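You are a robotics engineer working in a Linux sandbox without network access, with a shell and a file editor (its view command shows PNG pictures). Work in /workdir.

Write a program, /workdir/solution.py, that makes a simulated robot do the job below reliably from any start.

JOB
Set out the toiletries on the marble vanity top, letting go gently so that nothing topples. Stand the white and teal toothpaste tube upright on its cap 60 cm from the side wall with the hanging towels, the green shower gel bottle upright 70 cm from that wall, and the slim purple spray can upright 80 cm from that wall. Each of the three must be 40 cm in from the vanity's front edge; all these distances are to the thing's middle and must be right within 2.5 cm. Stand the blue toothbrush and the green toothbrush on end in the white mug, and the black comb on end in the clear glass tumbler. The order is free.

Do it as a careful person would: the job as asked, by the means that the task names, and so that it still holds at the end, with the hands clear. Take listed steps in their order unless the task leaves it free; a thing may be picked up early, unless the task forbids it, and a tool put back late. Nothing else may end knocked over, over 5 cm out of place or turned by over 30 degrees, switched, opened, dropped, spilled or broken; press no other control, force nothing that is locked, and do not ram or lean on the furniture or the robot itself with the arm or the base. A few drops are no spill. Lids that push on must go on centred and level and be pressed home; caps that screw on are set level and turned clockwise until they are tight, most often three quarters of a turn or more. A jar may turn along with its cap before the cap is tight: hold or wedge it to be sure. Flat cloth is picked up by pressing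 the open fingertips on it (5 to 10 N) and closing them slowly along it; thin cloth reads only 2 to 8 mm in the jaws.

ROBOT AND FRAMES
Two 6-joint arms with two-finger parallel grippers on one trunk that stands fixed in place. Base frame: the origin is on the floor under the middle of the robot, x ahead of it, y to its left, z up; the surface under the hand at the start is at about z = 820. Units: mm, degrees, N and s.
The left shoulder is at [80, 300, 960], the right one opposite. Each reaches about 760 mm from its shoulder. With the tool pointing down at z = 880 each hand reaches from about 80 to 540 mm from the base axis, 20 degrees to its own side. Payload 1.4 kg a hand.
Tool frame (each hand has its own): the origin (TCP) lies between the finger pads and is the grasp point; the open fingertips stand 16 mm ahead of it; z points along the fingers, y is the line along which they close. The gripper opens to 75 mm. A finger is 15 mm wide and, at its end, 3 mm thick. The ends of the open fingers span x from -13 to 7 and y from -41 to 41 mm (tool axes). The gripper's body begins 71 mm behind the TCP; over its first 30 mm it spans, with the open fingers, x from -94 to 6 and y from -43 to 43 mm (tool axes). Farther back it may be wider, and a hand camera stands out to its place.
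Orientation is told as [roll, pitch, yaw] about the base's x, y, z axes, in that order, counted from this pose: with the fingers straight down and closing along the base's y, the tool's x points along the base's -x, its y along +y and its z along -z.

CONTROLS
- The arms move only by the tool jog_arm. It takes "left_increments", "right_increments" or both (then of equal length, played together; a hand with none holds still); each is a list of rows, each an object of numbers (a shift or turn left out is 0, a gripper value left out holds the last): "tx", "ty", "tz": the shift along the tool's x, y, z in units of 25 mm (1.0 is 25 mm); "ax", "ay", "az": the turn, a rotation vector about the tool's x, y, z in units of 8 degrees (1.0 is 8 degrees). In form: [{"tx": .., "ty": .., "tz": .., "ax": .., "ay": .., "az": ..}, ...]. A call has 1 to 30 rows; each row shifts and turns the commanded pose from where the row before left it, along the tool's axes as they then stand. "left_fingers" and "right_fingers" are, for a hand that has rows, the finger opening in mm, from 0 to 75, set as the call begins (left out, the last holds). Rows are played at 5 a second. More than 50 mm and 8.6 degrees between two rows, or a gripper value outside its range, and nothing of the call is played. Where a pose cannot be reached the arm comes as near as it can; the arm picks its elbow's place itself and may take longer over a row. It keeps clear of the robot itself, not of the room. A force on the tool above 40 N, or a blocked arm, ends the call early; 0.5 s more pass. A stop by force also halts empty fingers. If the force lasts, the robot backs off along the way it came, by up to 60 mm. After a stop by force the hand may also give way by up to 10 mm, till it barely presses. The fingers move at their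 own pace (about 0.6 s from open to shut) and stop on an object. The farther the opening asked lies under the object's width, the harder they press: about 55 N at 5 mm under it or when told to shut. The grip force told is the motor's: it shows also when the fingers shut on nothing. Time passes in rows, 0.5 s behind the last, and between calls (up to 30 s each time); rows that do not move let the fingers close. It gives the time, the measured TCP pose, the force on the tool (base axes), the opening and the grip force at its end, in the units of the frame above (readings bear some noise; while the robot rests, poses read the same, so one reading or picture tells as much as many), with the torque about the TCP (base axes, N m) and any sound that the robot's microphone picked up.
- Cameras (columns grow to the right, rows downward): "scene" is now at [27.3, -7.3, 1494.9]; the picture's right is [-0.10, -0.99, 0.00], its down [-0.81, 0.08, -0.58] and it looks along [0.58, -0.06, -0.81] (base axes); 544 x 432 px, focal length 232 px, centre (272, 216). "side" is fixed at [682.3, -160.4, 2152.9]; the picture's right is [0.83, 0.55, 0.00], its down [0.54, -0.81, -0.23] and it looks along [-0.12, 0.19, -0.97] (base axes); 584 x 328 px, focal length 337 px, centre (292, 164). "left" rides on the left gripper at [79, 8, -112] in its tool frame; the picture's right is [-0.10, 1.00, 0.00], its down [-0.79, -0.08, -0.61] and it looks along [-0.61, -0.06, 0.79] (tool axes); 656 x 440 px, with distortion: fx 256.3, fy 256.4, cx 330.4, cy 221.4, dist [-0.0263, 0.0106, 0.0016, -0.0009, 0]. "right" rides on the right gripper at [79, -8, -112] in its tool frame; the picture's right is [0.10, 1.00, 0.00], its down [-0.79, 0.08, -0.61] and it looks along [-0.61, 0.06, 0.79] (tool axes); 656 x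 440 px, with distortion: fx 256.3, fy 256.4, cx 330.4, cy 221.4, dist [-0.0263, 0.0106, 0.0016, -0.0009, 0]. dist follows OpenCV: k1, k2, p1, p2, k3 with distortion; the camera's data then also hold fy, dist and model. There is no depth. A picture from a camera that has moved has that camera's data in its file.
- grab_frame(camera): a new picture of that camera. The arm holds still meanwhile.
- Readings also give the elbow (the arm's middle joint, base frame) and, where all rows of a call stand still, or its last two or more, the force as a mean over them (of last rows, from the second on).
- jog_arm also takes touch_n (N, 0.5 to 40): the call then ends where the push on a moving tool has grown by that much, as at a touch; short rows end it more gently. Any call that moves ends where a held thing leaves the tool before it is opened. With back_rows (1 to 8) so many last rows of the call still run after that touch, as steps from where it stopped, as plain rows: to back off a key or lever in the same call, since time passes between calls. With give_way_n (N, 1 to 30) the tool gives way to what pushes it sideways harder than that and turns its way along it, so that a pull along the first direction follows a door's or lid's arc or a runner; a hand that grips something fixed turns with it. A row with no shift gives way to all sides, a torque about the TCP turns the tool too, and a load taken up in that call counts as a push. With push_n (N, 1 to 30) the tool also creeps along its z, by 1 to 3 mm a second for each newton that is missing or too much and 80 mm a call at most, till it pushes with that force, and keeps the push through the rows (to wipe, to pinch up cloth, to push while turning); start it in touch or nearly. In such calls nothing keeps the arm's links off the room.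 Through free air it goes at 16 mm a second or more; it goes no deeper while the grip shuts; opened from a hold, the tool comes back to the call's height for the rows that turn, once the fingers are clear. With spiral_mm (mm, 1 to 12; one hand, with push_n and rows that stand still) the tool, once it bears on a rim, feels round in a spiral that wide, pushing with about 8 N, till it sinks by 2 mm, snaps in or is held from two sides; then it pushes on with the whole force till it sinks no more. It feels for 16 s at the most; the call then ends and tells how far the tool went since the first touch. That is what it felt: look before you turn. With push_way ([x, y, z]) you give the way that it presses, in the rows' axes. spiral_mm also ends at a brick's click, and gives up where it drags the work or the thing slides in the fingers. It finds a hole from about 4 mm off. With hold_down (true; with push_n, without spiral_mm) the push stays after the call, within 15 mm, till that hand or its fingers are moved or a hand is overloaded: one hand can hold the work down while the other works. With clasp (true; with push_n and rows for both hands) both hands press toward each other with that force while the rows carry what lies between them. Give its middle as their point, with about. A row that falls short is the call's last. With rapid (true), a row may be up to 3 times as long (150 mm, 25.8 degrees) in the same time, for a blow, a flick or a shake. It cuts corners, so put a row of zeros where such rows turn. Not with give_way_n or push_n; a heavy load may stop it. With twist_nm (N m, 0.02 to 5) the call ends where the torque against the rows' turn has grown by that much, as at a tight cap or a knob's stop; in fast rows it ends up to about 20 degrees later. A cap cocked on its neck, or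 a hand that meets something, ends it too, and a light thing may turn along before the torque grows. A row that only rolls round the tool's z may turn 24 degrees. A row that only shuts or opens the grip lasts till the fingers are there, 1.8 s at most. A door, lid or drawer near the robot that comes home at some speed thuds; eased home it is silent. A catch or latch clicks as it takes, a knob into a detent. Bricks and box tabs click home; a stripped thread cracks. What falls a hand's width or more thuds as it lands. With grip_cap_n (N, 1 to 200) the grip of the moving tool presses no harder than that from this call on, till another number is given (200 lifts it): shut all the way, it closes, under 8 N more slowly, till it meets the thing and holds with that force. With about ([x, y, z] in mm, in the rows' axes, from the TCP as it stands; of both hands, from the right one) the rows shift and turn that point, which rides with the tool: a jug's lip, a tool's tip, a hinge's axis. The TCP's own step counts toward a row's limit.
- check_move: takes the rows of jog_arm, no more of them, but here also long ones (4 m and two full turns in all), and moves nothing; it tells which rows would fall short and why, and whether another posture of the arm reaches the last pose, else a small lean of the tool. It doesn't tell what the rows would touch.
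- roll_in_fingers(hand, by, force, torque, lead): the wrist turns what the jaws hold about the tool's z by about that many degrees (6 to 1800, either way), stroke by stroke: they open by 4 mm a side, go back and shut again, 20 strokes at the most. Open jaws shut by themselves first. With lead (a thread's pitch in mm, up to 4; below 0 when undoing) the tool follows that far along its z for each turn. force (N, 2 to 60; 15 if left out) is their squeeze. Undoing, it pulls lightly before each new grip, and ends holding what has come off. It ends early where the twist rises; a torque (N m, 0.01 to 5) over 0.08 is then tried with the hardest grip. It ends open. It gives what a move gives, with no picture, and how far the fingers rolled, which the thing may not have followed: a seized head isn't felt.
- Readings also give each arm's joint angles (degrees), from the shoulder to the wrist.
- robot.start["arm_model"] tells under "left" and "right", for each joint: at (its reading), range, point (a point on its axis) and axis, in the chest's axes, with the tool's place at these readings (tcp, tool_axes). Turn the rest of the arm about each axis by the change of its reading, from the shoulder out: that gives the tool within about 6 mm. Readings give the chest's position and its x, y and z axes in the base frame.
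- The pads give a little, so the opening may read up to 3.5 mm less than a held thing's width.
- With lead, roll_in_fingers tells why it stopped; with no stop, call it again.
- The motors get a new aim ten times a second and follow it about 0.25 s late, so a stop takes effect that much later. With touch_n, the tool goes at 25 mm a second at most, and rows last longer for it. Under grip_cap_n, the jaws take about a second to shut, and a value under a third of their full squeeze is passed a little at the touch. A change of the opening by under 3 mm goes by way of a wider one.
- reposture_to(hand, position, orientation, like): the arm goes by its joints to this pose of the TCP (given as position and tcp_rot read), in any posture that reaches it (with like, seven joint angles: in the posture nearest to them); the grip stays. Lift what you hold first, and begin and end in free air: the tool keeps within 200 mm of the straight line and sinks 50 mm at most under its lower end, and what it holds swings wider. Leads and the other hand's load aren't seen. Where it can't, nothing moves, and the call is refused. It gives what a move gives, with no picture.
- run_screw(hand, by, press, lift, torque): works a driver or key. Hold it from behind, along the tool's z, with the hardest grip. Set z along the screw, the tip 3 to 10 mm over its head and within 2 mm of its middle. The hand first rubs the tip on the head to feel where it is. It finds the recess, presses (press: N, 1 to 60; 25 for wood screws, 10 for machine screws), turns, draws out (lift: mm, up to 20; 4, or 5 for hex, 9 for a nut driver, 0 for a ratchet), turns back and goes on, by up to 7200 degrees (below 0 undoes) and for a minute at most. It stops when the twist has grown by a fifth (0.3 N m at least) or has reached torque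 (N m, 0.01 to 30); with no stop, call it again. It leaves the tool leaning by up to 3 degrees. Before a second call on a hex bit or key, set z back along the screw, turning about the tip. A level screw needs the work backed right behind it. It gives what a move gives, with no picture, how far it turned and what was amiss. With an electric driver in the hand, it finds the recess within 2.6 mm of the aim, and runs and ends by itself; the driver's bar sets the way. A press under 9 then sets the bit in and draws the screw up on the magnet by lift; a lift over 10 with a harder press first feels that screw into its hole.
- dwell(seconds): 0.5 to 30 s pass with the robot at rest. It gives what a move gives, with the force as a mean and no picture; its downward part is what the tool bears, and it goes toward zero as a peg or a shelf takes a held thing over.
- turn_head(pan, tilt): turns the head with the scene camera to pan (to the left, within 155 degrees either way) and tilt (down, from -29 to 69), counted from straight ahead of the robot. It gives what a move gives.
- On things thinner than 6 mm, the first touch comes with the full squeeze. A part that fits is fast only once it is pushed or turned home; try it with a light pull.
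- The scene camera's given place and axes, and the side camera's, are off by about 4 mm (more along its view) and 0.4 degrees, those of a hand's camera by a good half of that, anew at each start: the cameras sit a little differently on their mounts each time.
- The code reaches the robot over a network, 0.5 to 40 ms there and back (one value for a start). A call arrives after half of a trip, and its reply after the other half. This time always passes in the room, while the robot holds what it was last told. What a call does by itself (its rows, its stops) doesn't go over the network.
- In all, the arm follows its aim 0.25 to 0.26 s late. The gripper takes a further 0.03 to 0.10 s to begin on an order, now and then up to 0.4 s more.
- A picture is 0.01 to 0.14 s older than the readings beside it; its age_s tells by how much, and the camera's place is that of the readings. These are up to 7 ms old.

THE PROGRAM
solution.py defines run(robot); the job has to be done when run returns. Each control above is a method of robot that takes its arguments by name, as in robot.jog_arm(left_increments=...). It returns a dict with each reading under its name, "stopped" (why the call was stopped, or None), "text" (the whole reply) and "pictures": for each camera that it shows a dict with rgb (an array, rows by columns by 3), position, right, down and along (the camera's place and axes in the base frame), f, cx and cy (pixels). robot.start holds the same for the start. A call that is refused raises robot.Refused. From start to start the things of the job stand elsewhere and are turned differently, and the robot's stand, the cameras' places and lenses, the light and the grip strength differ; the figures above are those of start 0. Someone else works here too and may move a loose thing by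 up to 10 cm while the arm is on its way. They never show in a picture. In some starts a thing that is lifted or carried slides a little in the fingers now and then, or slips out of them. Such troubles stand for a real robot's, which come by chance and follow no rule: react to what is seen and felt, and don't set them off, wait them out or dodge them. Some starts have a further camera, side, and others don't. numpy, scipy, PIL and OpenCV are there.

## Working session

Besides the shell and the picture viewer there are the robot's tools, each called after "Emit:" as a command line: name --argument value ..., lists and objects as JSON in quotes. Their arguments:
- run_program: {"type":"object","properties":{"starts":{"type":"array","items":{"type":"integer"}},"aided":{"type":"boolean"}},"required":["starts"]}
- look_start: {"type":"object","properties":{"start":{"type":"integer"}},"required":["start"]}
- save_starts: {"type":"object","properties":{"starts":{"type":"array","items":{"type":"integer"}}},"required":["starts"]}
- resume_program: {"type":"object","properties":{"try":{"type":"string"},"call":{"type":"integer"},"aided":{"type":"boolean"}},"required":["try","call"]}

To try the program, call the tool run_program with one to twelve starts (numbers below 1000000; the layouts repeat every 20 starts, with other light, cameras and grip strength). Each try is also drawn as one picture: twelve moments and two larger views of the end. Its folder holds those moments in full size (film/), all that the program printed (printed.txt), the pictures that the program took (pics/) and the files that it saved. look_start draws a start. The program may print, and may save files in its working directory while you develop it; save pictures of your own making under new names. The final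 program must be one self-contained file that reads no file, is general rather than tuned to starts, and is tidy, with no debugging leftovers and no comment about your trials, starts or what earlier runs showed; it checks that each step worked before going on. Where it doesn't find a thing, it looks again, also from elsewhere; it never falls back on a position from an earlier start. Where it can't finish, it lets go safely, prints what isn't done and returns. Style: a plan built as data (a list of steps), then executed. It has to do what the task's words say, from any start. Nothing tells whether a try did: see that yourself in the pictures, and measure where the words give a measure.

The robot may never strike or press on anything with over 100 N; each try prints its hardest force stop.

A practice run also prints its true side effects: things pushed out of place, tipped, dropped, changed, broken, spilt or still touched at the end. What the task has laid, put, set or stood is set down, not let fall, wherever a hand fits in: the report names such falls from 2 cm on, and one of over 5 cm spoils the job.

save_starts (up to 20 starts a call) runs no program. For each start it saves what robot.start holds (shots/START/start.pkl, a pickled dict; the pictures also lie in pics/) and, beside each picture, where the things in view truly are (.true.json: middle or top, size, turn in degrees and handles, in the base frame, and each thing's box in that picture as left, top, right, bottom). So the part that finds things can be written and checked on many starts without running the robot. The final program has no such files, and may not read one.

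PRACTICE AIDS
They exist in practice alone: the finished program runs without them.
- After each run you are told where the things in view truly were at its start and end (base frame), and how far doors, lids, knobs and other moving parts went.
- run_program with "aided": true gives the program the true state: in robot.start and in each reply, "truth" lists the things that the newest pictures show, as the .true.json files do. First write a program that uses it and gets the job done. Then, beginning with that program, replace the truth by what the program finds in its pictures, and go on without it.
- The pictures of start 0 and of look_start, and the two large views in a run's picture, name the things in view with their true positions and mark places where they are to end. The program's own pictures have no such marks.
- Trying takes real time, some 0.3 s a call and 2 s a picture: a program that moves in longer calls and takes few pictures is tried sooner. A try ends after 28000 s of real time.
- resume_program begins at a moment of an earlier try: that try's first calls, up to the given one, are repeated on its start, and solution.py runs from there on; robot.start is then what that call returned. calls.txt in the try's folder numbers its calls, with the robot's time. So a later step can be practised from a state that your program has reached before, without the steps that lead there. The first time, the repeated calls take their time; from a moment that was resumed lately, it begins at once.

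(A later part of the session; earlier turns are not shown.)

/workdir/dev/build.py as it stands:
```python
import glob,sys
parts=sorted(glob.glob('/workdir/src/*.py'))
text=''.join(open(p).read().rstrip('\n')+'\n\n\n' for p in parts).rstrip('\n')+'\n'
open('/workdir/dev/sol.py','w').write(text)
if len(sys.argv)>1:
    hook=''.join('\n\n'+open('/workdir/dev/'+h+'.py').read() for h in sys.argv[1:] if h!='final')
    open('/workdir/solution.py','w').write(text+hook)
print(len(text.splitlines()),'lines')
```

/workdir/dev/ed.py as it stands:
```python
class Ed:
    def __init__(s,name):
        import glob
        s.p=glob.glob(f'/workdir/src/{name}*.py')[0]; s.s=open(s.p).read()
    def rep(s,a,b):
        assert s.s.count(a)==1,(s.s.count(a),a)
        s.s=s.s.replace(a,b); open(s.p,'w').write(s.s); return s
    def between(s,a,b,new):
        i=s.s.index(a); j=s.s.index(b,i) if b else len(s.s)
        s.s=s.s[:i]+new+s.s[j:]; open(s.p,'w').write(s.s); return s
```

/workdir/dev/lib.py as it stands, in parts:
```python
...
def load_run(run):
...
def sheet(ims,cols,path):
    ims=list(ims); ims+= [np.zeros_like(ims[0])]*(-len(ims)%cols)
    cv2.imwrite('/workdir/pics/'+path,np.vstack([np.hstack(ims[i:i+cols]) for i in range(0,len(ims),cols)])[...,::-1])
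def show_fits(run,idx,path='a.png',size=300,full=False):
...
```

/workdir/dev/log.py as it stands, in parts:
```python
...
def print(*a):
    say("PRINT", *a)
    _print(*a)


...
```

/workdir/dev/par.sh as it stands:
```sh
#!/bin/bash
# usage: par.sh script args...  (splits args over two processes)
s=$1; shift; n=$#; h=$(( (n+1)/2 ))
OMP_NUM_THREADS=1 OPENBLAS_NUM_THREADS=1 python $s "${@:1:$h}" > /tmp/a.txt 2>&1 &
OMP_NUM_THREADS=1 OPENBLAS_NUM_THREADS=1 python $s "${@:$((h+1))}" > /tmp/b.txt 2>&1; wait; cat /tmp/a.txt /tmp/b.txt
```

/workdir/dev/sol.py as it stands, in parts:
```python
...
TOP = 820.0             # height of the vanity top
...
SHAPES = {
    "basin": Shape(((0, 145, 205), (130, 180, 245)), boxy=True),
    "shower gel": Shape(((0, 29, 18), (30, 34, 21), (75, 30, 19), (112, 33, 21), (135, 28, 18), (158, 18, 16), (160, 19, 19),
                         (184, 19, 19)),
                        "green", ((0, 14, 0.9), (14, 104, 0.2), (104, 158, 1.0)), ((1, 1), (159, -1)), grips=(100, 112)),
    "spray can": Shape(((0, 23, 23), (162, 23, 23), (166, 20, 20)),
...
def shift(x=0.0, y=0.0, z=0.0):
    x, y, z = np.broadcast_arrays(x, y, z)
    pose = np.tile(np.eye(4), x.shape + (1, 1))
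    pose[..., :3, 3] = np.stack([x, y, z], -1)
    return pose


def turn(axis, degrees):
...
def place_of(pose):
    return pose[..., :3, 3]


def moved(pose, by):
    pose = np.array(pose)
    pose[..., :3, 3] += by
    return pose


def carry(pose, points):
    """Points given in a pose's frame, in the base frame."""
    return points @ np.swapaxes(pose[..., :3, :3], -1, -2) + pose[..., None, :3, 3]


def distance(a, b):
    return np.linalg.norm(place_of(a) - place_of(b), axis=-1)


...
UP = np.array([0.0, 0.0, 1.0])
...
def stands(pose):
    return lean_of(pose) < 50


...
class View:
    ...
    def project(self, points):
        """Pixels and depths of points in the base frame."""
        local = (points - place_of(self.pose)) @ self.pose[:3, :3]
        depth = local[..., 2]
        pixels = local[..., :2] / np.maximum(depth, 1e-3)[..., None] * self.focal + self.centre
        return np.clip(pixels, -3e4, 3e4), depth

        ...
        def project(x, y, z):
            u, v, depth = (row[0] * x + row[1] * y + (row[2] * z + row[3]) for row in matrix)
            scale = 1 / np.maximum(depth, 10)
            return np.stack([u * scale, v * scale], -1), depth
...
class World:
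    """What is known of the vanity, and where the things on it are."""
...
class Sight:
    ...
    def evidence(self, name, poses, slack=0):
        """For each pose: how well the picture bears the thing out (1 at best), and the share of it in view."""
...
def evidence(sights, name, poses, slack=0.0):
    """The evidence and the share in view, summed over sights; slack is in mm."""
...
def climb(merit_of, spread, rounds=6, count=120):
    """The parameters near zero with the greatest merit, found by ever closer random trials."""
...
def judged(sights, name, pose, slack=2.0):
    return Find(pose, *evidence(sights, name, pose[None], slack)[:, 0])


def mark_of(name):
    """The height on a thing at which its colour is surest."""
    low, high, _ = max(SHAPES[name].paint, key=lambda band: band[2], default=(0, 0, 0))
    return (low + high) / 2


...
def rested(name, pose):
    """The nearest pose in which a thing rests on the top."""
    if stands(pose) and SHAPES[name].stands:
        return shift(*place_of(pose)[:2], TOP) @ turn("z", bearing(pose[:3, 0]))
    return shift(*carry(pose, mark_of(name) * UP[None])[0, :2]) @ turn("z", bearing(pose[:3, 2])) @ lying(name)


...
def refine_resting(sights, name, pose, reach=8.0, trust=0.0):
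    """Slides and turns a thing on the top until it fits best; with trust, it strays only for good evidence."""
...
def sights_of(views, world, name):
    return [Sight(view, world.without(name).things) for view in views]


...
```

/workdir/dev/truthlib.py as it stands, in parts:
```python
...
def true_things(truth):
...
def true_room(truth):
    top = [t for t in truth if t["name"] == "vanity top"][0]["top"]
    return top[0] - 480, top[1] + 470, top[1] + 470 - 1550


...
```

```bash
cd /workdir; cat src/c_view.py; cat dev/lib.py; cat dev/t_room.py
```

```text
# ---------------------------------------------------------------- pictures

def camera_pose(picture):
    pose = shift(*picture["position"])
    pose[:3, :3] = Rotation.from_matrix(np.column_stack([picture[k] for k in ("right", "down", "along")])).as_matrix()
    return pose


def ramp(values, none, full):
    return np.clip((values - none) / (full - none), 0, 1)


def widened(image, slack):
    """Spreads an image's peaks by slack pixels, fading toward the rim."""
    if not slack:
        return image
    return cv2.GaussianBlur(cv2.dilate(image, np.ones((slack // 2 * 2 + 1,) * 2)), (0, 0), slack / 2)


class View:
    """A picture, freed of distortion, with the camera's pose and the pixels that the robot hides."""

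    def __init__(self, picture, arm=None):
        self.arm = arm
        self.focal = np.array([picture["f"], picture.get("fy", picture["f"])])
        self.centre = np.array([picture["cx"], picture["cy"]]) - 0.5
        self.rgb = np.asarray(picture["rgb"], np.uint8)
        if "dist" in picture:
            lens = np.array([[self.focal[0], 0, self.centre[0]], [0, self.focal[1], self.centre[1]], [0, 0, 1]])
            maps = cv2.initUndistortRectifyMap(lens, np.array(picture["dist"], float), None, lens,
                                               self.rgb.shape[1::-1], cv2.CV_32FC1)
            self.rgb = cv2.remap(self.rgb, *maps, cv2.INTER_CUBIC, borderMode=cv2.BORDER_REPLICATE)
        self.read_pose = camera_pose(picture)
        self.pose = self.read_pose
        self.free = np.zeros(self.rgb.shape[:2], np.float32)
        self.free[3:-3, 3:-3] = 1
        self.maps = {}

    def project(self, points):
        """Pixels and depths of points in the base frame."""
        local = (points - place_of(self.pose)) @ self.pose[:3, :3]
        depth = local[..., 2]
        pixels = local[..., :2] / np.maximum(depth, 1e-3)[..., None] * self.focal + self.centre
        return np.clip(pixels, -3e4, 3e4), depth

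    def projector(self, poses):
        """A function that gives pixels and depths of points x, y, z in each pose's frame, with a row for each pose."""
        lens = np.array([[self.focal[0], 0, self.centre[0]], [0, self.focal[1], self.centre[1]], [0, 0, 1]])
        matrix = np.moveaxis(np.float32(lens @ inverse(self.pose)[:3] @ poses), 0, -1)[..., None].copy()

        def project(x, y, z):
            u, v, depth = (row[0] * x + row[1] * y + (row[2] * z + row[3]) for row in matrix)
            scale = 1 / np.maximum(depth, 10)
            return np.stack([u * scale, v * scale], -1), depth
        return project

    def rays(self, pixels):
        """Directions of pixels, in the camera's axes."""
        flat = (pixels - self.centre) / self.focal
        return np.concatenate([flat, np.ones_like(flat[..., :1])], -1)

    def at_height(self, pixels, height):
        """Where the pixels' rays meet a level plane."""
        rays = self.rays(pixels) @ self.pose[:3, :3].T
        return place_of(self.pose) + rays * ((height - self.pose[2, 3]) / np.minimum(rays[..., 2], -1e-3))[..., None]

    @staticmethod
    def sample(image, pixels, blending=cv2.INTER_LINEAR):
        flat = np.asarray(pixels, np.float32).reshape(-1, 2)
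        padded = np.concatenate([flat, np.zeros((-len(flat) % 1024, 2), np.float32)]).reshape(-1, 1024, 2)
        values = cv2.remap(image, padded, None, blending)
        return values.reshape((-1,) + image.shape[2:])[:len(flat)].reshape(pixels.shape[:-1] + image.shape[2:])

    def blank(self, mask, corners, margin):
        """Clears the outline of a convex body in a mask."""
        pixels, depth = self.project(corners)
        if (depth > 15).sum() > 2:
            outline = cv2.convexHull(pixels[depth > 15].round().astype(np.int32))
            cv2.fillConvexPoly(mask, outline, 0)
            cv2.polylines(mask, [outline], True, 0, 2 * margin + 1)

    def hide_robot(self, arms):
        ball = np.vstack([np.eye(3) * 1.1, np.eye(3) * -1.1, block(*[(-0.62, 0.62)] * 3)])
        for arm in arms:
            if arm is self.arm:
                tool = self.pose @ inverse(arm.mount)
                for part in (*both_fingers(FINGER, arm.opening), PALM):
                    self.blank(self.free, carry(tool, part), 5)
            else:
                for a, b, radius in arm.links(arm.pose):
                    self.blank(self.free, np.vstack([a + radius * ball, b + radius * ball]), 2)

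    def straight_edges(self):
        """Long straight edges: the normals of their planes of sight (camera axes) and their lengths."""
        found = cv2.createLineSegmentDetector().detect(cv2.cvtColor(self.rgb, cv2.COLOR_RGB2GRAY))[0]
        ends = np.zeros((0, 2, 2)) if found is None else found.reshape(-1, 2, 2).astype(float)
        length = np.linalg.norm(ends[:, 0] - ends[:, 1], axis=1)
        keep = (length > 28) & (self.sample(self.free, ends.mean(1)) > 0.99)
        normals = np.cross(self.rays(ends[keep, 0]), self.rays(ends[keep, 1]))
        return normals / np.linalg.norm(normals, axis=1, keepdims=True), length[keep]

    def edges(self, slack):
        """For each of eight directions, how clear an edge lies across it within slack pixels: 0 to 1."""
        if ("edges", slack) not in self.maps:
            image = cv2.GaussianBlur(np.log(self.rgb + np.float32(25)), (0, 0), 0.7)
            dx, dy = (cv2.Sobel(image, -1, *order, scale=1 / 8) for order in ((1, 0), (0, 1)))
            xx, xy, yy = (cv2.GaussianBlur(product.mean(2), (0, 0), 0.7) for product in (dx * dx, dx * dy, dy * dy))
            grain = 2.5 * np.sqrt(np.median(xx + yy)) + 0.006
            layers = []
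            for angle in np.arange(8) * np.pi / 8:
                across = (xx - yy) * np.float32(np.cos(2 * angle)) + 2 * xy * np.float32(np.sin(2 * angle))
                across = np.sqrt(np.maximum(across - 0.55 * (xx + yy), 0) / 0.45)
                layer = across / (across + grain)
                layers.append(widened(layer, slack) - cv2.GaussianBlur(layer, (0, 0), 3 + 2 * slack))
            self.maps["edges", slack] = np.array(layers)
        return self.maps["edges", slack]

    def edge_along(self, pixels, ahead, slack):
        """How clear an edge runs from each pixel toward the one ahead of it."""
        edges, way = self.edges(slack), ahead - pixels
        layer = np.rint(np.arctan2(way[..., 0], -way[..., 1]) * np.float32(8 / np.pi)).astype(np.int8) & 7
        stacked = pixels.copy()
        stacked[..., 1] += layer * np.float32(edges.shape[1])
        return self.sample(edges.reshape(-1, edges.shape[2]), stacked)

    def speckle(self):
        """How finely mottled the picture is round each pixel: 0 to 1."""
        if "speckle" not in self.maps:
            grey = cv2.GaussianBlur(np.log(self.rgb.mean(2, dtype=np.float32) + 25), (0, 0), 0.6)
            least = np.sqrt(np.maximum(cv2.cornerMinEigenVal(grey, 5), 0))
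            self.maps["speckle"] = least / (least + 3 * np.median(least) + 0.008)
        return self.maps["speckle"]

    def tint(self, colour):
        """How surely each pixel has a colour, judged against the room's greys: 0 to 1."""
        if colour not in self.maps:
            rgb = cv2.GaussianBlur(self.rgb.astype(np.float32), (0, 0), 0.6) + 1
            grey = rgb[rgb.mean(2) > np.percentile(rgb, 60)]
            rgb /= np.median(grey / grey.mean(1, keepdims=True), axis=0)
            hue, saturation, value = np.moveaxis(cv2.cvtColor(rgb, cv2.COLOR_RGB2HSV), -1, 0)
            if colour == "black":
                sure = ramp(value / np.percentile(value, 92), 0.6, 0.4) * ramp(saturation, 0.45, 0.3)
            else:
                sure = ramp(np.abs(wrapped(hue - HUES[colour])), 26, 14) * ramp(saturation * value / (value + 25), 0.1, 0.25)
            self.maps[colour] = sure.astype(np.float32)
        return self.maps[colour]
import sys,pickle,time,json,glob; sys.path.insert(0,'/workdir/dev')
from sol import *
exec(open('/workdir/dev/truthlib.py').read())
np.set_printoptions(precision=1,suppress=True,linewidth=200)
class R: pass
def load_run(run):
    d=pickle.load(open(glob.glob(f'/workdir/runs/{run}*/log.pkl')[0],'rb'))
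    r=R(); r.start=pickle.load(open('/workdir/shots/0/start.pkl','rb')); arms={}
    for h,a in zip(('left','right'),d['arms']):
        arms[h]=Arm(r,h); arms[h].__dict__.update(a); arms[h].set_errors(a['offsets'],a['sag'])
    for s in d['shots']:
        rgb=cv2.imdecode(s['png'],1); P=s['read_pose']
        v=View(dict(rgb=rgb,f=s['focal'][0],fy=s['focal'][1],cx=s['centre'][0]+.5,cy=s['centre'][1]+.5,position=P[:3,3],right=P[:3,0],down=P[:3,1],along=P[:3,2]),arms.get(s['arm']))
        v.pose=(P@d['head_error'] if 'head_error' in d else s['pose']) if not v.arm else v.arm.true_from_read(P@inverse(v.arm.mount))@v.arm.mount@v.arm.mount_error; v.free=np.unpackbits(s['free'])[:rgb.shape[0]*rgb.shape[1]].reshape(rgb.shape[:2]).astype(np.float32); s['view']=v
    return d['shots'],arms,d
def draw(v,things,z=1,im=None,col=(255,0,0)):
    if im is None: im=cv2.resize(v.rgb,None,fx=z,fy=z,interpolation=cv2.INTER_CUBIC)
    for n,p in things.items():
        sh=SHAPES[n]; t=np.linspace(0,2*np.pi,40); m=np.zeros(im.shape[:2],np.uint8); rings=[]
        for h,a,b in sh.profile:
            c,s=np.cos(t),np.sin(t)
            if sh.boxy: c,s=np.sign(c)*abs(c)**.4,np.sign(s)*abs(s)**.4
            px,dep=v.project(carry(p,np.stack([a*c,b*s,h+0*t],-1))); rings.append(((px+.5)*z-.5,dep))
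        if min(d.min() for _,d in rings)<10: continue
        for a,b in zip(rings,rings[1:]): cv2.fillConvexPoly(m,cv2.convexHull(np.vstack([a[0],b[0]]).round().astype(np.int32)),1)
        cs,_=cv2.findContours(m,cv2.RETR_EXTERNAL,cv2.CHAIN_APPROX_NONE)
        for c in cs:
            for q in c[::3,0]: im[q[1],q[0]]=col
    return im
def crop(v,name,pose,size=300,things=None,col=(255,0,0),more=None):
    px,_=v.project(carry(pose,surface_of(name))); c=(px.min(0)+px.max(0))/2; half=min(max((px.max(0)-px.min(0)).max()/2*1.25,20),230); z=size/2/half
    w=View.__new__(View); w.__dict__.update(v.__dict__); M=np.array([[z,0,size/2-z*c[0]],[0,z,size/2-z*c[1]]])
    w.rgb=cv2.warpAffine(v.rgb,M,(size,size),flags=cv2.INTER_CUBIC); w.focal=v.focal*z; w.centre=M[:,:2]@v.centre+M[:,2]
    im=draw(w,{name:pose} if things is None else things,col=col)
    if more: im=draw(w,more,im=im,col=(0,255,255))
    return np.ascontiguousarray(im[::-1,::-1] if v.arm else im)
def sheet(ims,cols,path):
    ims=list(ims); ims+= [np.zeros_like(ims[0])]*(-len(ims)%cols)
    cv2.imwrite('/workdir/pics/'+path,np.vstack([np.hstack(ims[i:i+cols]) for i in range(0,len(ims),cols)])[...,::-1])
def show_fits(run,idx,path='a.png',size=300,full=False):
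    S,arms,d=load_run(run); ims=[]
    for i in idx:
        f=d['fits'][i]
        for k in f['views'][:3]:
            s=S[k]; T=true_things([t for j in f['views'][::-1] for t in S[j]['truth']][::-1]); n=f['name']; p=f['pose'] if f['pose'] is not None else f['guess']
            if full: im=cv2.resize(np.ascontiguousarray(draw(s['view'],{n:p})[::-1,::-1] if s['arm'] else draw(s['view'],{n:p})),(size*3//2,size))
            else: im=crop(s['view'],n,p,size,more={n:T[n]} if n in T and SHAPES[n].stands else None)
            cv2.putText(im,str(i),(3,14),0,.5,(255,255,0),1); ims.append(im)
    sheet(ims,1600//ims[0].shape[1],path)
def unroll(v,n,T):
    sh=SHAPES[n]; to=place_of(v.pose)-place_of(T); to[2]=0; to/=np.linalg.norm(to); side=np.cross(UP,to)
    h,s=np.meshgrid(np.arange(200,-10,-.5),np.arange(-50,50,.5),indexing='ij')
    loc=T[:3,:3].T@to; a,b=sh.section(h); r=1/np.hypot(loc[0]/a,loc[1]/b)
    P=place_of(T)+h[...,None]*UP+s[...,None]*side+r[...,None]*to
    im=v.sample(v.rgb,v.project(P)[0]).copy()
    for z in range(0,200,20): im[int((200-z)*2),:12]=(255,0,0); cv2.putText(im,str(z),(14,int((200-z)*2)+4),0,.35,(255,255,0),1)
    return im
from lib import *
for run in sys.argv[1:]:
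    S,arms,d=load_run(run); Xf,Yl,Yr=true_room(sum([s['truth'] for s in S],[])); V=[s['view'] for s in S[:15]]
    f=lambda o,t:' '.join('  .' if x is None else '%3d'%round(x-t) for x in o)
    for nm,a,t in (('front',(0,1,(150,550),(-400,600)),Xf),('left ',(1,-1,(650,1300),(Xf+30,Xf+600)),Yl)):
        o=[find_edge([v],*a) for v in V]; print(run,nm,f([find_edge(V,*a)],t),'| head',f(o[:5],t),'| L',f(o[5:11],t),'| R',f(o[11:],t))
```

```bash
cd /workdir/runs; sed -n '/^#14[0-9] /p;/^#15[0-9] /p;/^#21[0-9] /p' 017_start63/jogs.txt | cut -c1-150; cd ../dev; python t_room.py 017_start62 017_start63 017_start80 017_start87 013_start65 013_start78 010_start56 010_start50 014_start63
```

```text
#140 l rows 1 read 686,271,977 rot 69,-84,-75 q 2,37,0,101,-46,86,-6 F 1,0,-1 gap 41.4 lag 2,2,-3 aimq -2,37,102,-48,-4,5
#141 l rows 1 read 686,271,972 rot 71,-84,-77 q 2,38,0,101,-47,86,-5 F 0,1,2 gap 41.4 lag 1,2,-4 aimq -2,37,102,-49,-4,5
#142 l rows 1 read 686,271,970 rot 72,-84,-78 q 2,38,0,101,-48,86,-5 F 0,1,-1 gap 41.4 lag 2,2,-2 aimq -2,38,102,-49,-4,5
#143 l rows 1 read 686,271,970 rot 78,-85,-84 q 2,38,0,102,-49,86,-5 F 0,1,1 gap 41.4 lag 3,2,1 aimq -2,38,102,-50,-4,5
#144 l rows 1 read 687,270,969 rot 81,-85,-87 q 2,39,0,102,-49,86,-5 F -4,0,2 gap 41.4 lag 3,2,5 aimq -2,39,103,-50,-4,5
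#145 l rows 1 read 687,271,969 rot 84,-85,-90 q 2,39,0,102,-50,86,-5 F 0,0,1 gap 41.4 lag 4,2,9 aimq -2,39,103,-50,-4,5
#146 l rows 1 read 687,271,969 rot 85,-85,-91 q 2,39,0,102,-50,86,-5 F 0,1,1 gap 41.4 lag 4,3,13 aimq -2,39,103,-50,-4,5
#147 l rows 1 read 687,270,968 rot 87,-85,-93 q 2,39,0,102,-50,86,-5 F -4,1,3 gap 41.4 lag 5,2,17 aimq -2,39,103,-50,-4,5
#148 l rows 2 read 688,271,969 rot 89,-84,-95 q 2,39,0,102,-50,86,-6 F -7,2,-1 gap 41.4 lag 0,1,1 aimq -2,39,102,-50,-4,5
#149 l rows 3 read 690,271,980 rot 109,-84,-115 q 2,39,0,101,-52,86,-6 F -5,1,-1 gap 47.5 lag 3,1,11 aimq -2,39,102,-50,-4,5
#150 l rows 3 read 692,271,983 rot 113,-84,-119 q 2,39,0,101,-52,86,-6 F -4,0,0 gap 73.6 lag 4,0,15 aimq -2,39,102,-50,-4,5
#151 l rows 11 read 595,280,978 rot 114,-84,-119 q 1,24,0,128,-65,86,-6 F 4,0,0 gap 73.6 lag 7,-2,7 aimq -1,22,129,-61,-5,6
#152 l rows 8 read 571,285,1086 rot 7,-50,-14 q 2,20,0,69,41,87,-8 F -8,0,-5 gap 73.6 lag -2,0,15 aimq -2,24,64,46,-2,9
#158 l rows 12 read 230,348,1078 rot 4,-42,7 q -16,-44,0,115,67,88,-6 F 4,-4,3 gap 73.6 lag 1,1,-6 aimq 14,-39,110,72,0,6
#210 l rows 1 read 546,250,970 rot 62,-85,-66 q 7,14,0,139,-61,93,-4 F 0,1,1 gap 41.2 lag 0,0,-11 aimq -7,13,138,-60,3,4
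#211 l rows 1 read 546,252,967 rot 64,-85,-68 q 7,15,0,139,-62,93,-4 F -2,0,1 gap 41.2 lag 1,1,-10 aimq -7,14,139,-61,3,4
#212 l rows 1 read 547,251,968 rot 74,-85,-78 q 7,16,0,139,-64,93,-4 F 0,-1,2 gap 41.2 lag 2,1,-6 aimq -7,14,139,-62,3,4
#213 l rows 1 read 546,250,968 rot 79,-86,-84 q 7,16,0,139,-65,93,-4 F -1,0,1 gap 41.2 lag 2,0,-1 aimq -7,15,139,-62,3,4
#214 l rows 1 read 546,250,967 rot 81,-86,-86 q 7,16,0,139,-65,93,-4 F -2,0,2 gap 41.2 lag 3,0,2 aimq -7,15,139,-62,3,4
#215 l rows 1 read 547,250,967 rot 83,-86,-88 q 7,17,0,140,-66,93,-4 F -2,2,4 gap 41.2 lag 4,0,6 aimq -7,15,140,-62,3,4
#216 l rows 1 read 547,250,967 rot 84,-86,-89 q 7,17,0,140,-66,93,-4 F -3,0,1 gap 41.2 lag 5,-1,10 aimq -7,16,140,-61,3,4
#217 l rows 2 read 549,249,968 rot 105,-85,-109 q 7,18,0,140,-69,93,-5 F -3,0,1 gap 41.2 lag 2,0,1 aimq -7,17,139,-66,3,4
#218 l rows 3 read 550,250,974 rot 119,-85,-123 q 7,18,0,139,-70,93,-5 F -3,0,0 gap 47.1 lag 4,0,7 aimq -7,17,139,-66,3,4
#219 l rows 3 read 551,250,975 rot 124,-85,-128 q 7,18,0,139,-71,93,-5 F -2,1,0 gap 74.2 lag 4,0,9 aimq -7,17,139,-66,3,4
017_start62 front   1 | head   3   3   2  -1   1 | L   0   4   .   .   .   1 | R  -3   0   .  -2
017_start62 left    2 | head  -6  -6 -10   . -10 | L   .   .   .  14  12   6 | R  10   5   .   .
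017_start63 front   3 | head   4   5   4   4   4 | L   1   3   .   .   .   7 | R  -2   4   .   2
017_start63 left   14 | head   0  -3   .   .   . | L   .   .   .  20  24  20 | R -12  12   .   .
017_start80 front   1 | head   2   2   3   4   3 | L  -2   0   .   .   .   1 | R  -2  -1   .  -1
017_start80 left   12 | head   4   6   1   .   9 | L   .   .   .  16  17  18 | R  21   8   .   .
017_start87 front   0 | head   3   3   2   0   2 | L  -5  -4   .   .   .  -7 | R   0   0   .   6
017_start87 left   -1 | head  -2  -6 -49   .  -6 | L   .   .   .   4   0  -2 | R  -4  11   .   .
013_start65 front   2 | head  -2  -2   0   3   2 | L   4   8   .   .   .   6 | R   0   2   .   5
013_start65 left   14 | head   4   6   .   .   . | L   .   .   .  20  18   9 | R  12  27   .   .
013_start78 front   0 | head  -1   0   0   2   2 | L   1   2   .   .   .   0 | R  -4  -2   .   2
013_start78 left    8 | head   0   2  -4   .   0 | L   .   .   .  18  14   7 | R   6   9   .   .
010_start56 front   1 | head   2   2   4   2   2 | L  -4   1   .   .   .   0 | R   0   2   .   4
010_start56 left    7 | head   3   4   4   .   5 | L   .   .   .  10  10   8 | R   8  17   .   .
010_start50 front   1 | head   4   6   6   4   6 | L   0   3   .   .   .   2 | R  -4  -6   .   0
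010_start50 left    6 | head   2   0 -45   .  -6 | L   .   .   .  12  10   0 | R  28  10   .   .
014_start63 front   3 | head   4   5   4   4   4 | L   0   0   .   .   .   7 | R  -2   4   .   2
014_start63 left    7 | head   1  -3 -15   .   . | L   .   .   .  16  20  12 | R -15  10   .   .
```

```bash
cd /workdir/dev; cat > t_tmp.py <<'E'
from lib import *
ims=[]
for run in ['017_start63','017_start87']:
    S,arms,d=load_run(run); Xf,Yl,Yr=true_room(sum([s['truth'] for s in S],[]))
    for k in (8,9,0):
        v=S[k]['view']; im=v.rgb.copy()
        for y,col in ((Yl,(255,0,0)),):
            px,dep=v.project(np.stack([np.linspace(Xf,Xf+650,27),np.full(27,y),np.full(27,TOP)],-1))
            for p in px: cv2.circle(im,tuple((p*16).round().astype(int)),12,col,-1,cv2.LINE_AA,4)
        px,dep=v.project(np.stack([np.full(30,Xf),np.linspace(Yl-600,Yl,30),np.full(30,TOP)],-1))
        for p in px[dep>0]: cv2.circle(im,tuple((p*16).round().astype(int)),12,(0,0,255),-1,cv2.LINE_AA,4)
        print(place_of(v.pose),Xf,Yl)
        ims.append(cv2.resize(np.ascontiguousarray(im[::-1,::-1] if v.arm else im),(656,440)))
sheet(ims,3,'a.png')
E
python t_tmp.py
```

```text
[ 354.8  581.7 1106.6] 350.0 1000.0
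[ 256.6  599.9 1133.8] 350.0 1000.0
[   5.    73.  1523.3] 350.0 1000.0
[ 263.1  548.  1113.5] 300.0 950.0
[ 161.2  564.6 1137. ] 300.0 950.0
[   4.9   73.  1523.1] 300.0 950.0
```

View /workdir/pics/a.png

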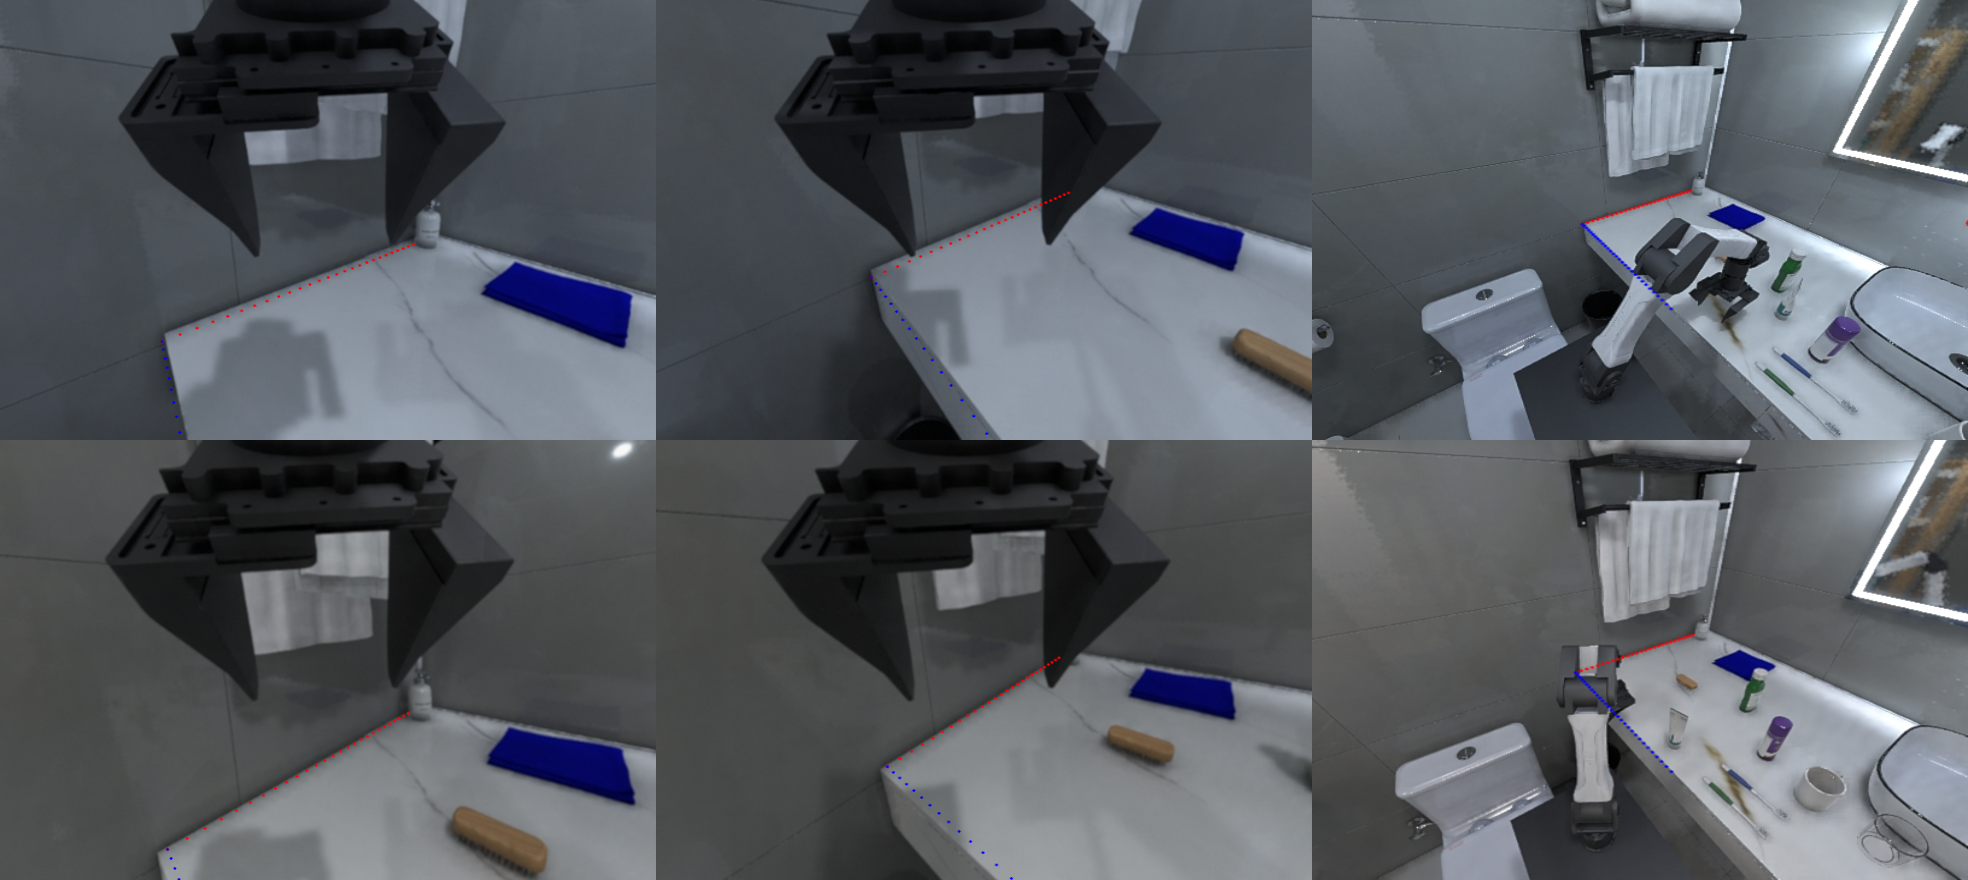

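```bash
cd /workdir/dev; for n in showe spray tooth; do echo $n; for r in ../runs/01[047]*; do echo -n "$(basename $r | cut -c1-3,10-): "; grep -E "near\[[0-9]+\] $n " $r/log.txt | head -3 | sed -E 's/.*err (-?[0-9]+,-?[0-9]+).*/\1/' | tr '\n' ' '; done; echo; done; python -c "
from lib import *
show_fits('017_start87',[6,7,8,9,37,38],size=390)"
```

```text
showe
01042: -3,-1 -6,-2 -1,-1 01050: 4,5 5,3 -5,1 01056: -1,2 4,0 0,-4 01057: 0,-2 3,-4 0,-3 01462: -1,0 -2,2 0,3 01463: -1,-2 -5,-1 -3,-1 01466: -6,1 -6,-1 -3,-3 01476: -3,2 -6,-1 -3,-4 01762: -1,4 -1,3 0,-1 01763: 0,-3 -3,-1 0,-2 01780: -3,-3 -7,0 -3,-3 01787: -11,0 -12,-2 -11,-2 
spray
01042: -2,-3 -3,-2 -1,0 01050: 1,-2 1,-1 -3,-1 01056: -2,-4 0,-3 -1,-6 01057: 2,-7 2,-6 2,-5 01462: 1,-2 0,-1 -2,-2 01463: 01466: 0,-2 -2,0 -2,-2 01476: 0,-3 -3,-2 -4,-5 01762: 2,-2 0,-2 3,-1 01763: 3,-3 3,-3 2,-4 01780: -2,-3 -4,-2 -2,-2 01787: -5,-3 -7,-1 5,-3 
tooth
01042: 5,4 33,7 4,2 01050: 7,1 12,2 10,2 01056: 3,1 45,64 01057: -4,2 2,-5 -2,-4 01462: 4,5 5,5 5,5 01463: 5,-4 2,-4 8,2 01466: 1,1 1,1 0,0 01476: 3,2 2,1 2,-4 01762: 5,6 5,6 5,0 01763: 2,-1 2,2 9,2 01780: 2,-3 2,-2 2,-1 01787: -7,1 -4,0 -8,-2 
```

View /workdir/pics/a.png

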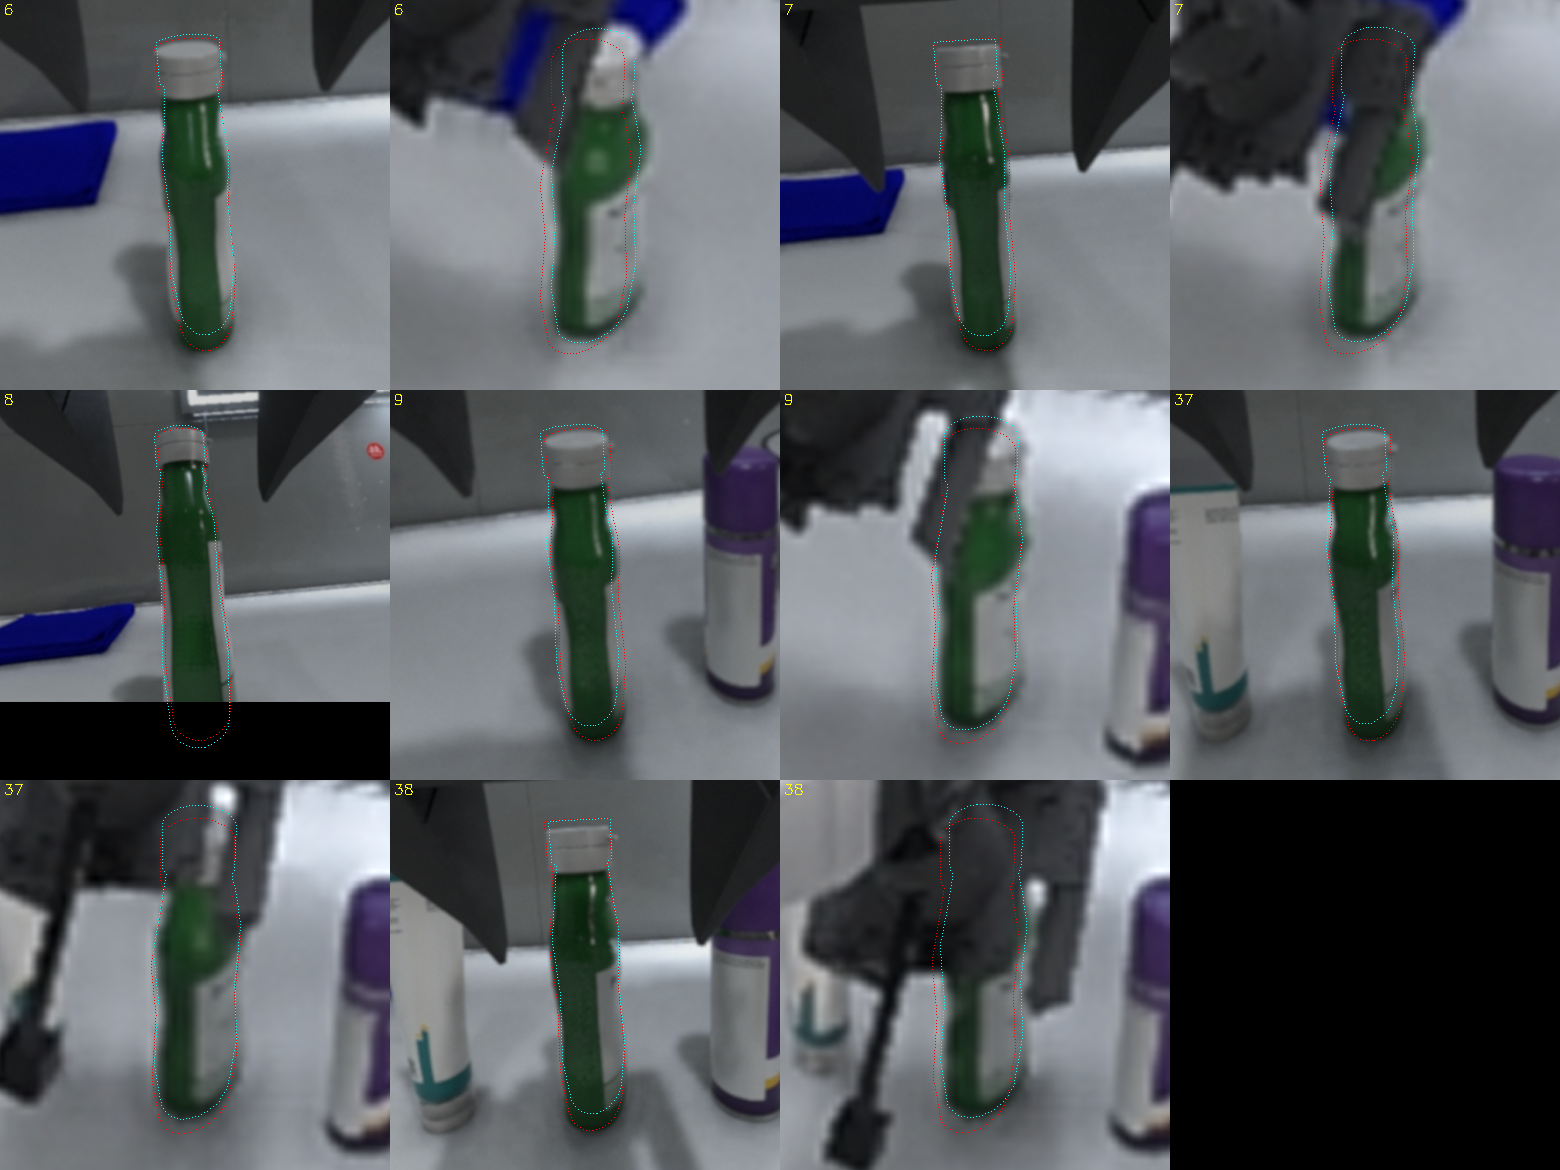

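```bash
cd /workdir/dev; grep -E "tumbl" ../runs/017_start87/log.txt | cut -c1-70 | head -14; python -c "
from lib import *
show_fits('017_start87',[17,19,31],size=352,full=True)"; grep -hE "near\[[0-9]+\] (tumbl|mug)" ../runs/01[047]*/log.txt | sed -E 's/.*\] (...).* q([0-9]+) s([0-9.]+) d([0-9]+)/\1 q\2 s\3/' | sort | uniq | tr '\n' ' '
```

```text
 269 #208 MOVE comb right 7/16 336,-65,835 -103/74 -> 470,-38,944 0/1 
 309 #242    near[17] tumbl v2 err -1,4,0 q52 s2.0 d3
 319 #249    near[19] tumbl v2 err -62,120,0 q11 s0.7 d131
 328 #255    near[21] tumbl v2 err -1,4,0 q55 s2.0 d0
 337 #261    near[23] tumbl v2 err -72,124,0 q11 s0.9 d139
 346 #267    near[25] tumbl v2 err -1,3,0 q54 s2.0 d0
 356 #276    near[27] tumbl v2 err -65,119,0 q11 s0.7 d132
 365 #282    near[29] tumbl v2 err -2,3,0 q50 s2.0 d0
 374 #289    near[31] tumbl v2 NONE None
 381 #296    near[33] tumbl v2 err -58,122,0 q14 s0.8 d131
 572 #474 MOVE comb right 15/26 410,-169,835 -53/74 -> 471,-49,944 15/
 605 #505    near[48] tumbl v2 err -2,4,0 q56 s2.0 d4
 615 #512    near[50] tumbl v2 err -63,119,0 q12 s0.7 d130
 625 #518    near[52] tumbl v2 err -1,3,0 q56 s1.9 d1
 374 #289    near[31] tumbl v2 NONE None mug q15 s0.3 mug q15 s1.0 mug q18 s1.0 mug q20 s1.4 mug q22 s1.0 mug q22 s1.4 mug q23 s1.8 mug q24 s0.4 mug q24 s1.7 mug q25 s1.6 mug q25 s2.2 mug q28 s1.3 mug q29 s1.7 mug q34 s0.8 mug q35 s1.9 mug q36 s0.8 mug q36 s1.9 mug q37 s1.9 mug q40 s1.7 mug q41 s1.0 mug q42 s2.0 mug q43 s0.7 mug q43 s2.0 mug q44 s0.9 mug q44 s1.0 mug q44 s1.4 mug q44 s1.7 mug q44 s2.0 mug q45 s1.7 mug q45 s1.9 mug q46 s2.0 mug q46 s3.0 mug q48 s2.0 mug q49 s0.9 mug q50 s1.0 mug q51 s0.9 mug q59 s1.5 mug q59 s1.7 mug q60 s2.0 mug q61 s2.0 mug q63 s1.7 mug q64 s1.2 mug q64 s1.5 mug q65 s1.7 mug q65 s2.0 mug q67 s1.0 mug q68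 s1.8 mug q69 s1.3 mug q71 s1.0 mug q72 s1.0 mug q73 s1.0 mug q75 s1.0 mug q76 s1.0 mug q78 s1.0 mug q80 s1.0 mug q81 s1.0 mug q83 s1.0 tum q11 s0.7 tum q11 s0.9 tum q12 s0.6 tum q12 s0.7 tum q14 s0.8 tum q20 s0.8 tum q20 s0.9 tum q22 s0.2 tum q22 s1.1 tum q23 s0.8 tum q25 s1.9 tum q27 s0.9 tum q30 s0.9 tum q31 s0.8 tum q32 s0.9 tum q43 s1.0 tum q43 s2.0 tum q44 s1.9 tum q46 s2.0 tum q48 s2.0 tum q50 s2.0 tum q52 s2.0 tum q53 s1.9 tum q53 s2.0 tum q54 s1.9 tum q54 s2.0 tum q55 s1.9 tum q55 s2.0 tum q56 s1.9 tum q56 s2.0 tum q57 s1.4 tum q66 s0.9 
```

View /workdir/pics/a.png

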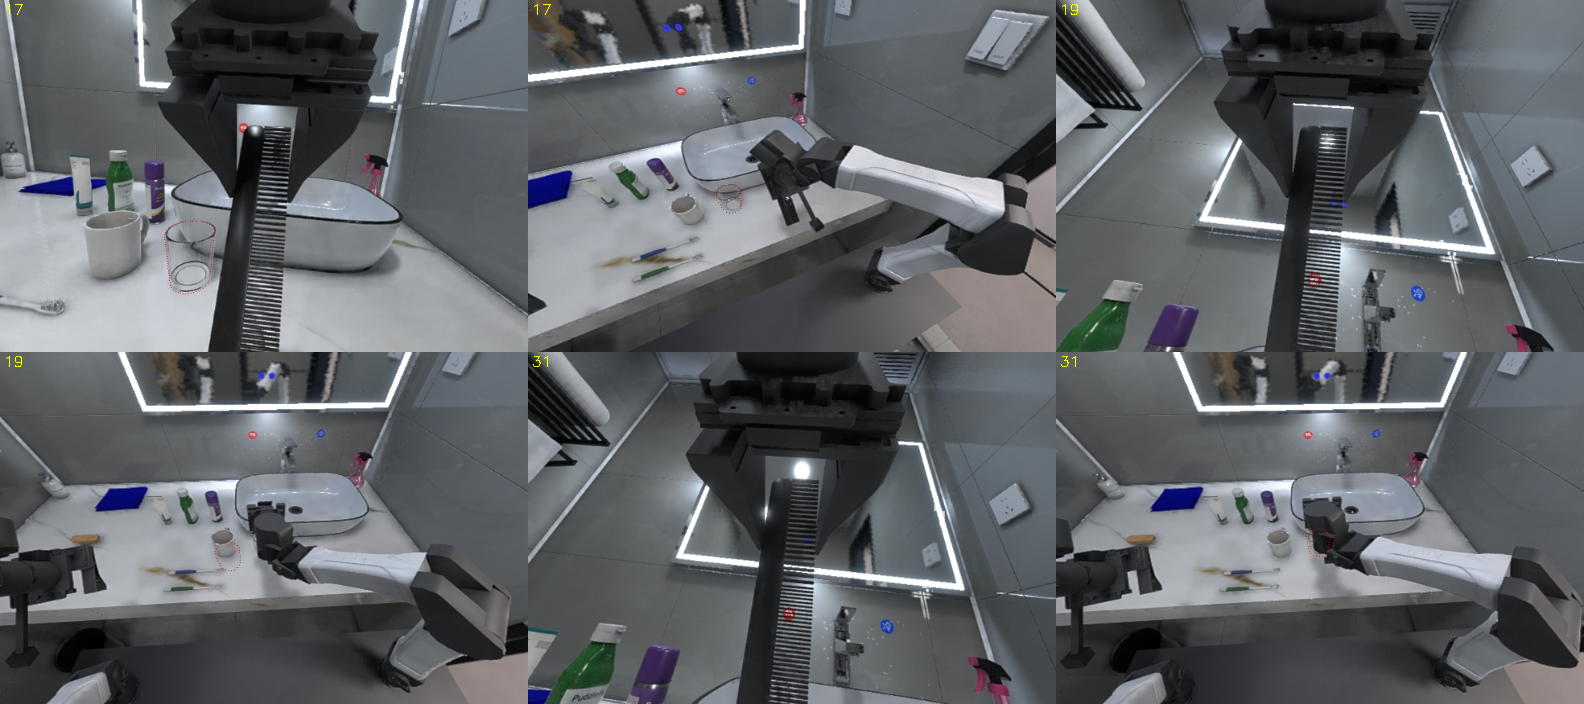

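```bash
cd /workdir/dev; cat > t_near.py <<'E'
from lib import *
for run in sys.argv[1:]:
    S,arms,d=load_run(run); out=[]
    for i,f in enumerate(d['fits']):
        if f['kind']=='near' and SHAPES[f['name']].stands and SHAPES[f['name']].grips and f['pose'] is not None and len(out)<9:
            n=f['name']; V=[S[k]['view'] for k in f['views']]; w=World(**f['world']); T=true_things([t for j in f['views'][::-1] for t in S[j]['truth']][::-1])
            if n not in T or distance(f['guess'],T[n])>20: continue
            o=refine_resting(sights_of(V,w,n),n,rested(n,f['guess']),trust=0.03); e=place_of(o.pose)-place_of(T[n]); e0=place_of(f['pose'])-place_of(T[n])
            out.append('%s %d>%d/%d'%(n[:2],e0[0],e[0],e[2]))
    print(run[2:],' '.join(out))
E
python - <<'E'
from ed import Ed
Ed('f_fit').between("def refine_resting","def search_top",'''def refine_resting(sights, name, pose, reach=8.0, trust=0.0):
    """Slides and turns a thing on the top until it fits best; with trust, it strays only for good evidence.

    A tall thing may also rise or sink a little, or else an error in the camera's height would pass for distance.
    """
    turning = 3 * (SHAPES[name].flat and name != "basin") if stands(pose) else 1
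    rising = bool(trust and stands(pose) and SHAPES[name].grips)
    pivot, change = carry(pose, mark_of(name) * UP[None])[0], np.zeros(4)

    def varied(changes):
        return shift(*(pivot + changes[:, :3]).T) @ turn("z", changes[:, 3]) @ moved(pose, -pivot)

    def merit(changes, slack):
        return evidence(sights, name, varied(changes), slack)[0] - trust * np.log1p((changes / 6)**2).sum(1)

    for slack in (reach / 2, reach / 4):
        spread = np.array([1.5, 1.5, rising, turning]) * slack
        change += climb(lambda steps: merit(change + steps, slack), spread, rounds=4 + rising, count=70 + 50 * rising)
    return judged(sights, name, varied(change[None])[0])


''')
E
python build.py; ./par.sh t_near.py 010_start42 010_start50 010_start56 010_start57 014_start62 014_start63 014_start66 014_start76 017_start62 017_start63 017_start80 017_start87
```

```text
1865 lines
0_start42 sh -2>-4/1 sh -6>-4/2 sh -1>-2/1 to 4>3/1 to 32>6/4 to 5>4/0 to 30>4/7 to 2>6/-2 to 5>6/0
0_start50 to 7>5/2 to 11>8/2 to 10>8/1 sp 0>1/-1 sp 0>1/1 sp -3>-3/0 sh 4>6/-2 sh 5>3/2 sh -5>-1/-2
0_start56 sp -2>1/-3 sp 0>10/6 sp 0>0/-2 to 3>9/-6 to 126>3/-2 sh 0>0/0 sh 4>5/1 sh 0>2/-2
0_start57 sp 2>0/-3 sp 2>2/0 sp 2>4/-3 sh 0>0/-1 sh 2>2/0 sh 0>-1/-4 sh -1>0/0 sh 5>5/1 sh -7>6/-4
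4_start62 sh 0>0/0 sh -1>0/-2 sh 0>0/0 to 4>4/0 to 4>8/-2 to 5>7/-2 to 5>6/0 to 4>9/-3 to 5>11/-5
4_start63 to 4>4/1 to 2>2/-1 to 7>8/0 sh -1>0/-1 sh -4>0/-3 sh -2>-1/-1 sh -1>0/0 sh -3>0/-4 sh -3>0/0
4_start66 sp 0>0/-1 sp -1>0/-1 sp -2>0/-2 to 1>3/-4 to 0>2/-1 to 0>2/-2 sh -5>-4/0 sh -6>-5/-1 sh -2>0/-3
4_start76 sp 0>2/-3 sp -3>5/-7 sp -3>0/-2 to 2>7/-5 to 1>7/-5 to 2>4/-1 sh -3>-2/0 sh -6>-1/-3 sh -2>0/-1
7_start62 sp 1>3/-2 sp 0>1/-2 sp 2>3/0 sh 0>-1/0 sh 0>-1/0 sh 0>0/0 to 4>5/0 to 5>6/0 to 5>10/-4
7_start63 to 2>7/-5 to 1>6/-3 to 8>7/1 sh 0>0/0 sh -3>0/-3 sh 0>0/-1 sh 2>4/-2 sh -2>0/-2 sh 1>0/0
7_start80 to 2>1/0 to 1>3/-1 to 2>6/-3 sh -3>0/-2 sh -6>-4/-1 sh -3>0/-1 sp -2>-1/-1 sp -3>-1/-1 sp -2>0/-1
7_start87 sp -4>-1/-2 sp -6>-5/-2 sp 4>6/-2 sh -11>0/-5 sh -11>-9/-2 sh -11>-10/0 to -7>5/-11 to -3>3/-5 to -8>2/-10
```

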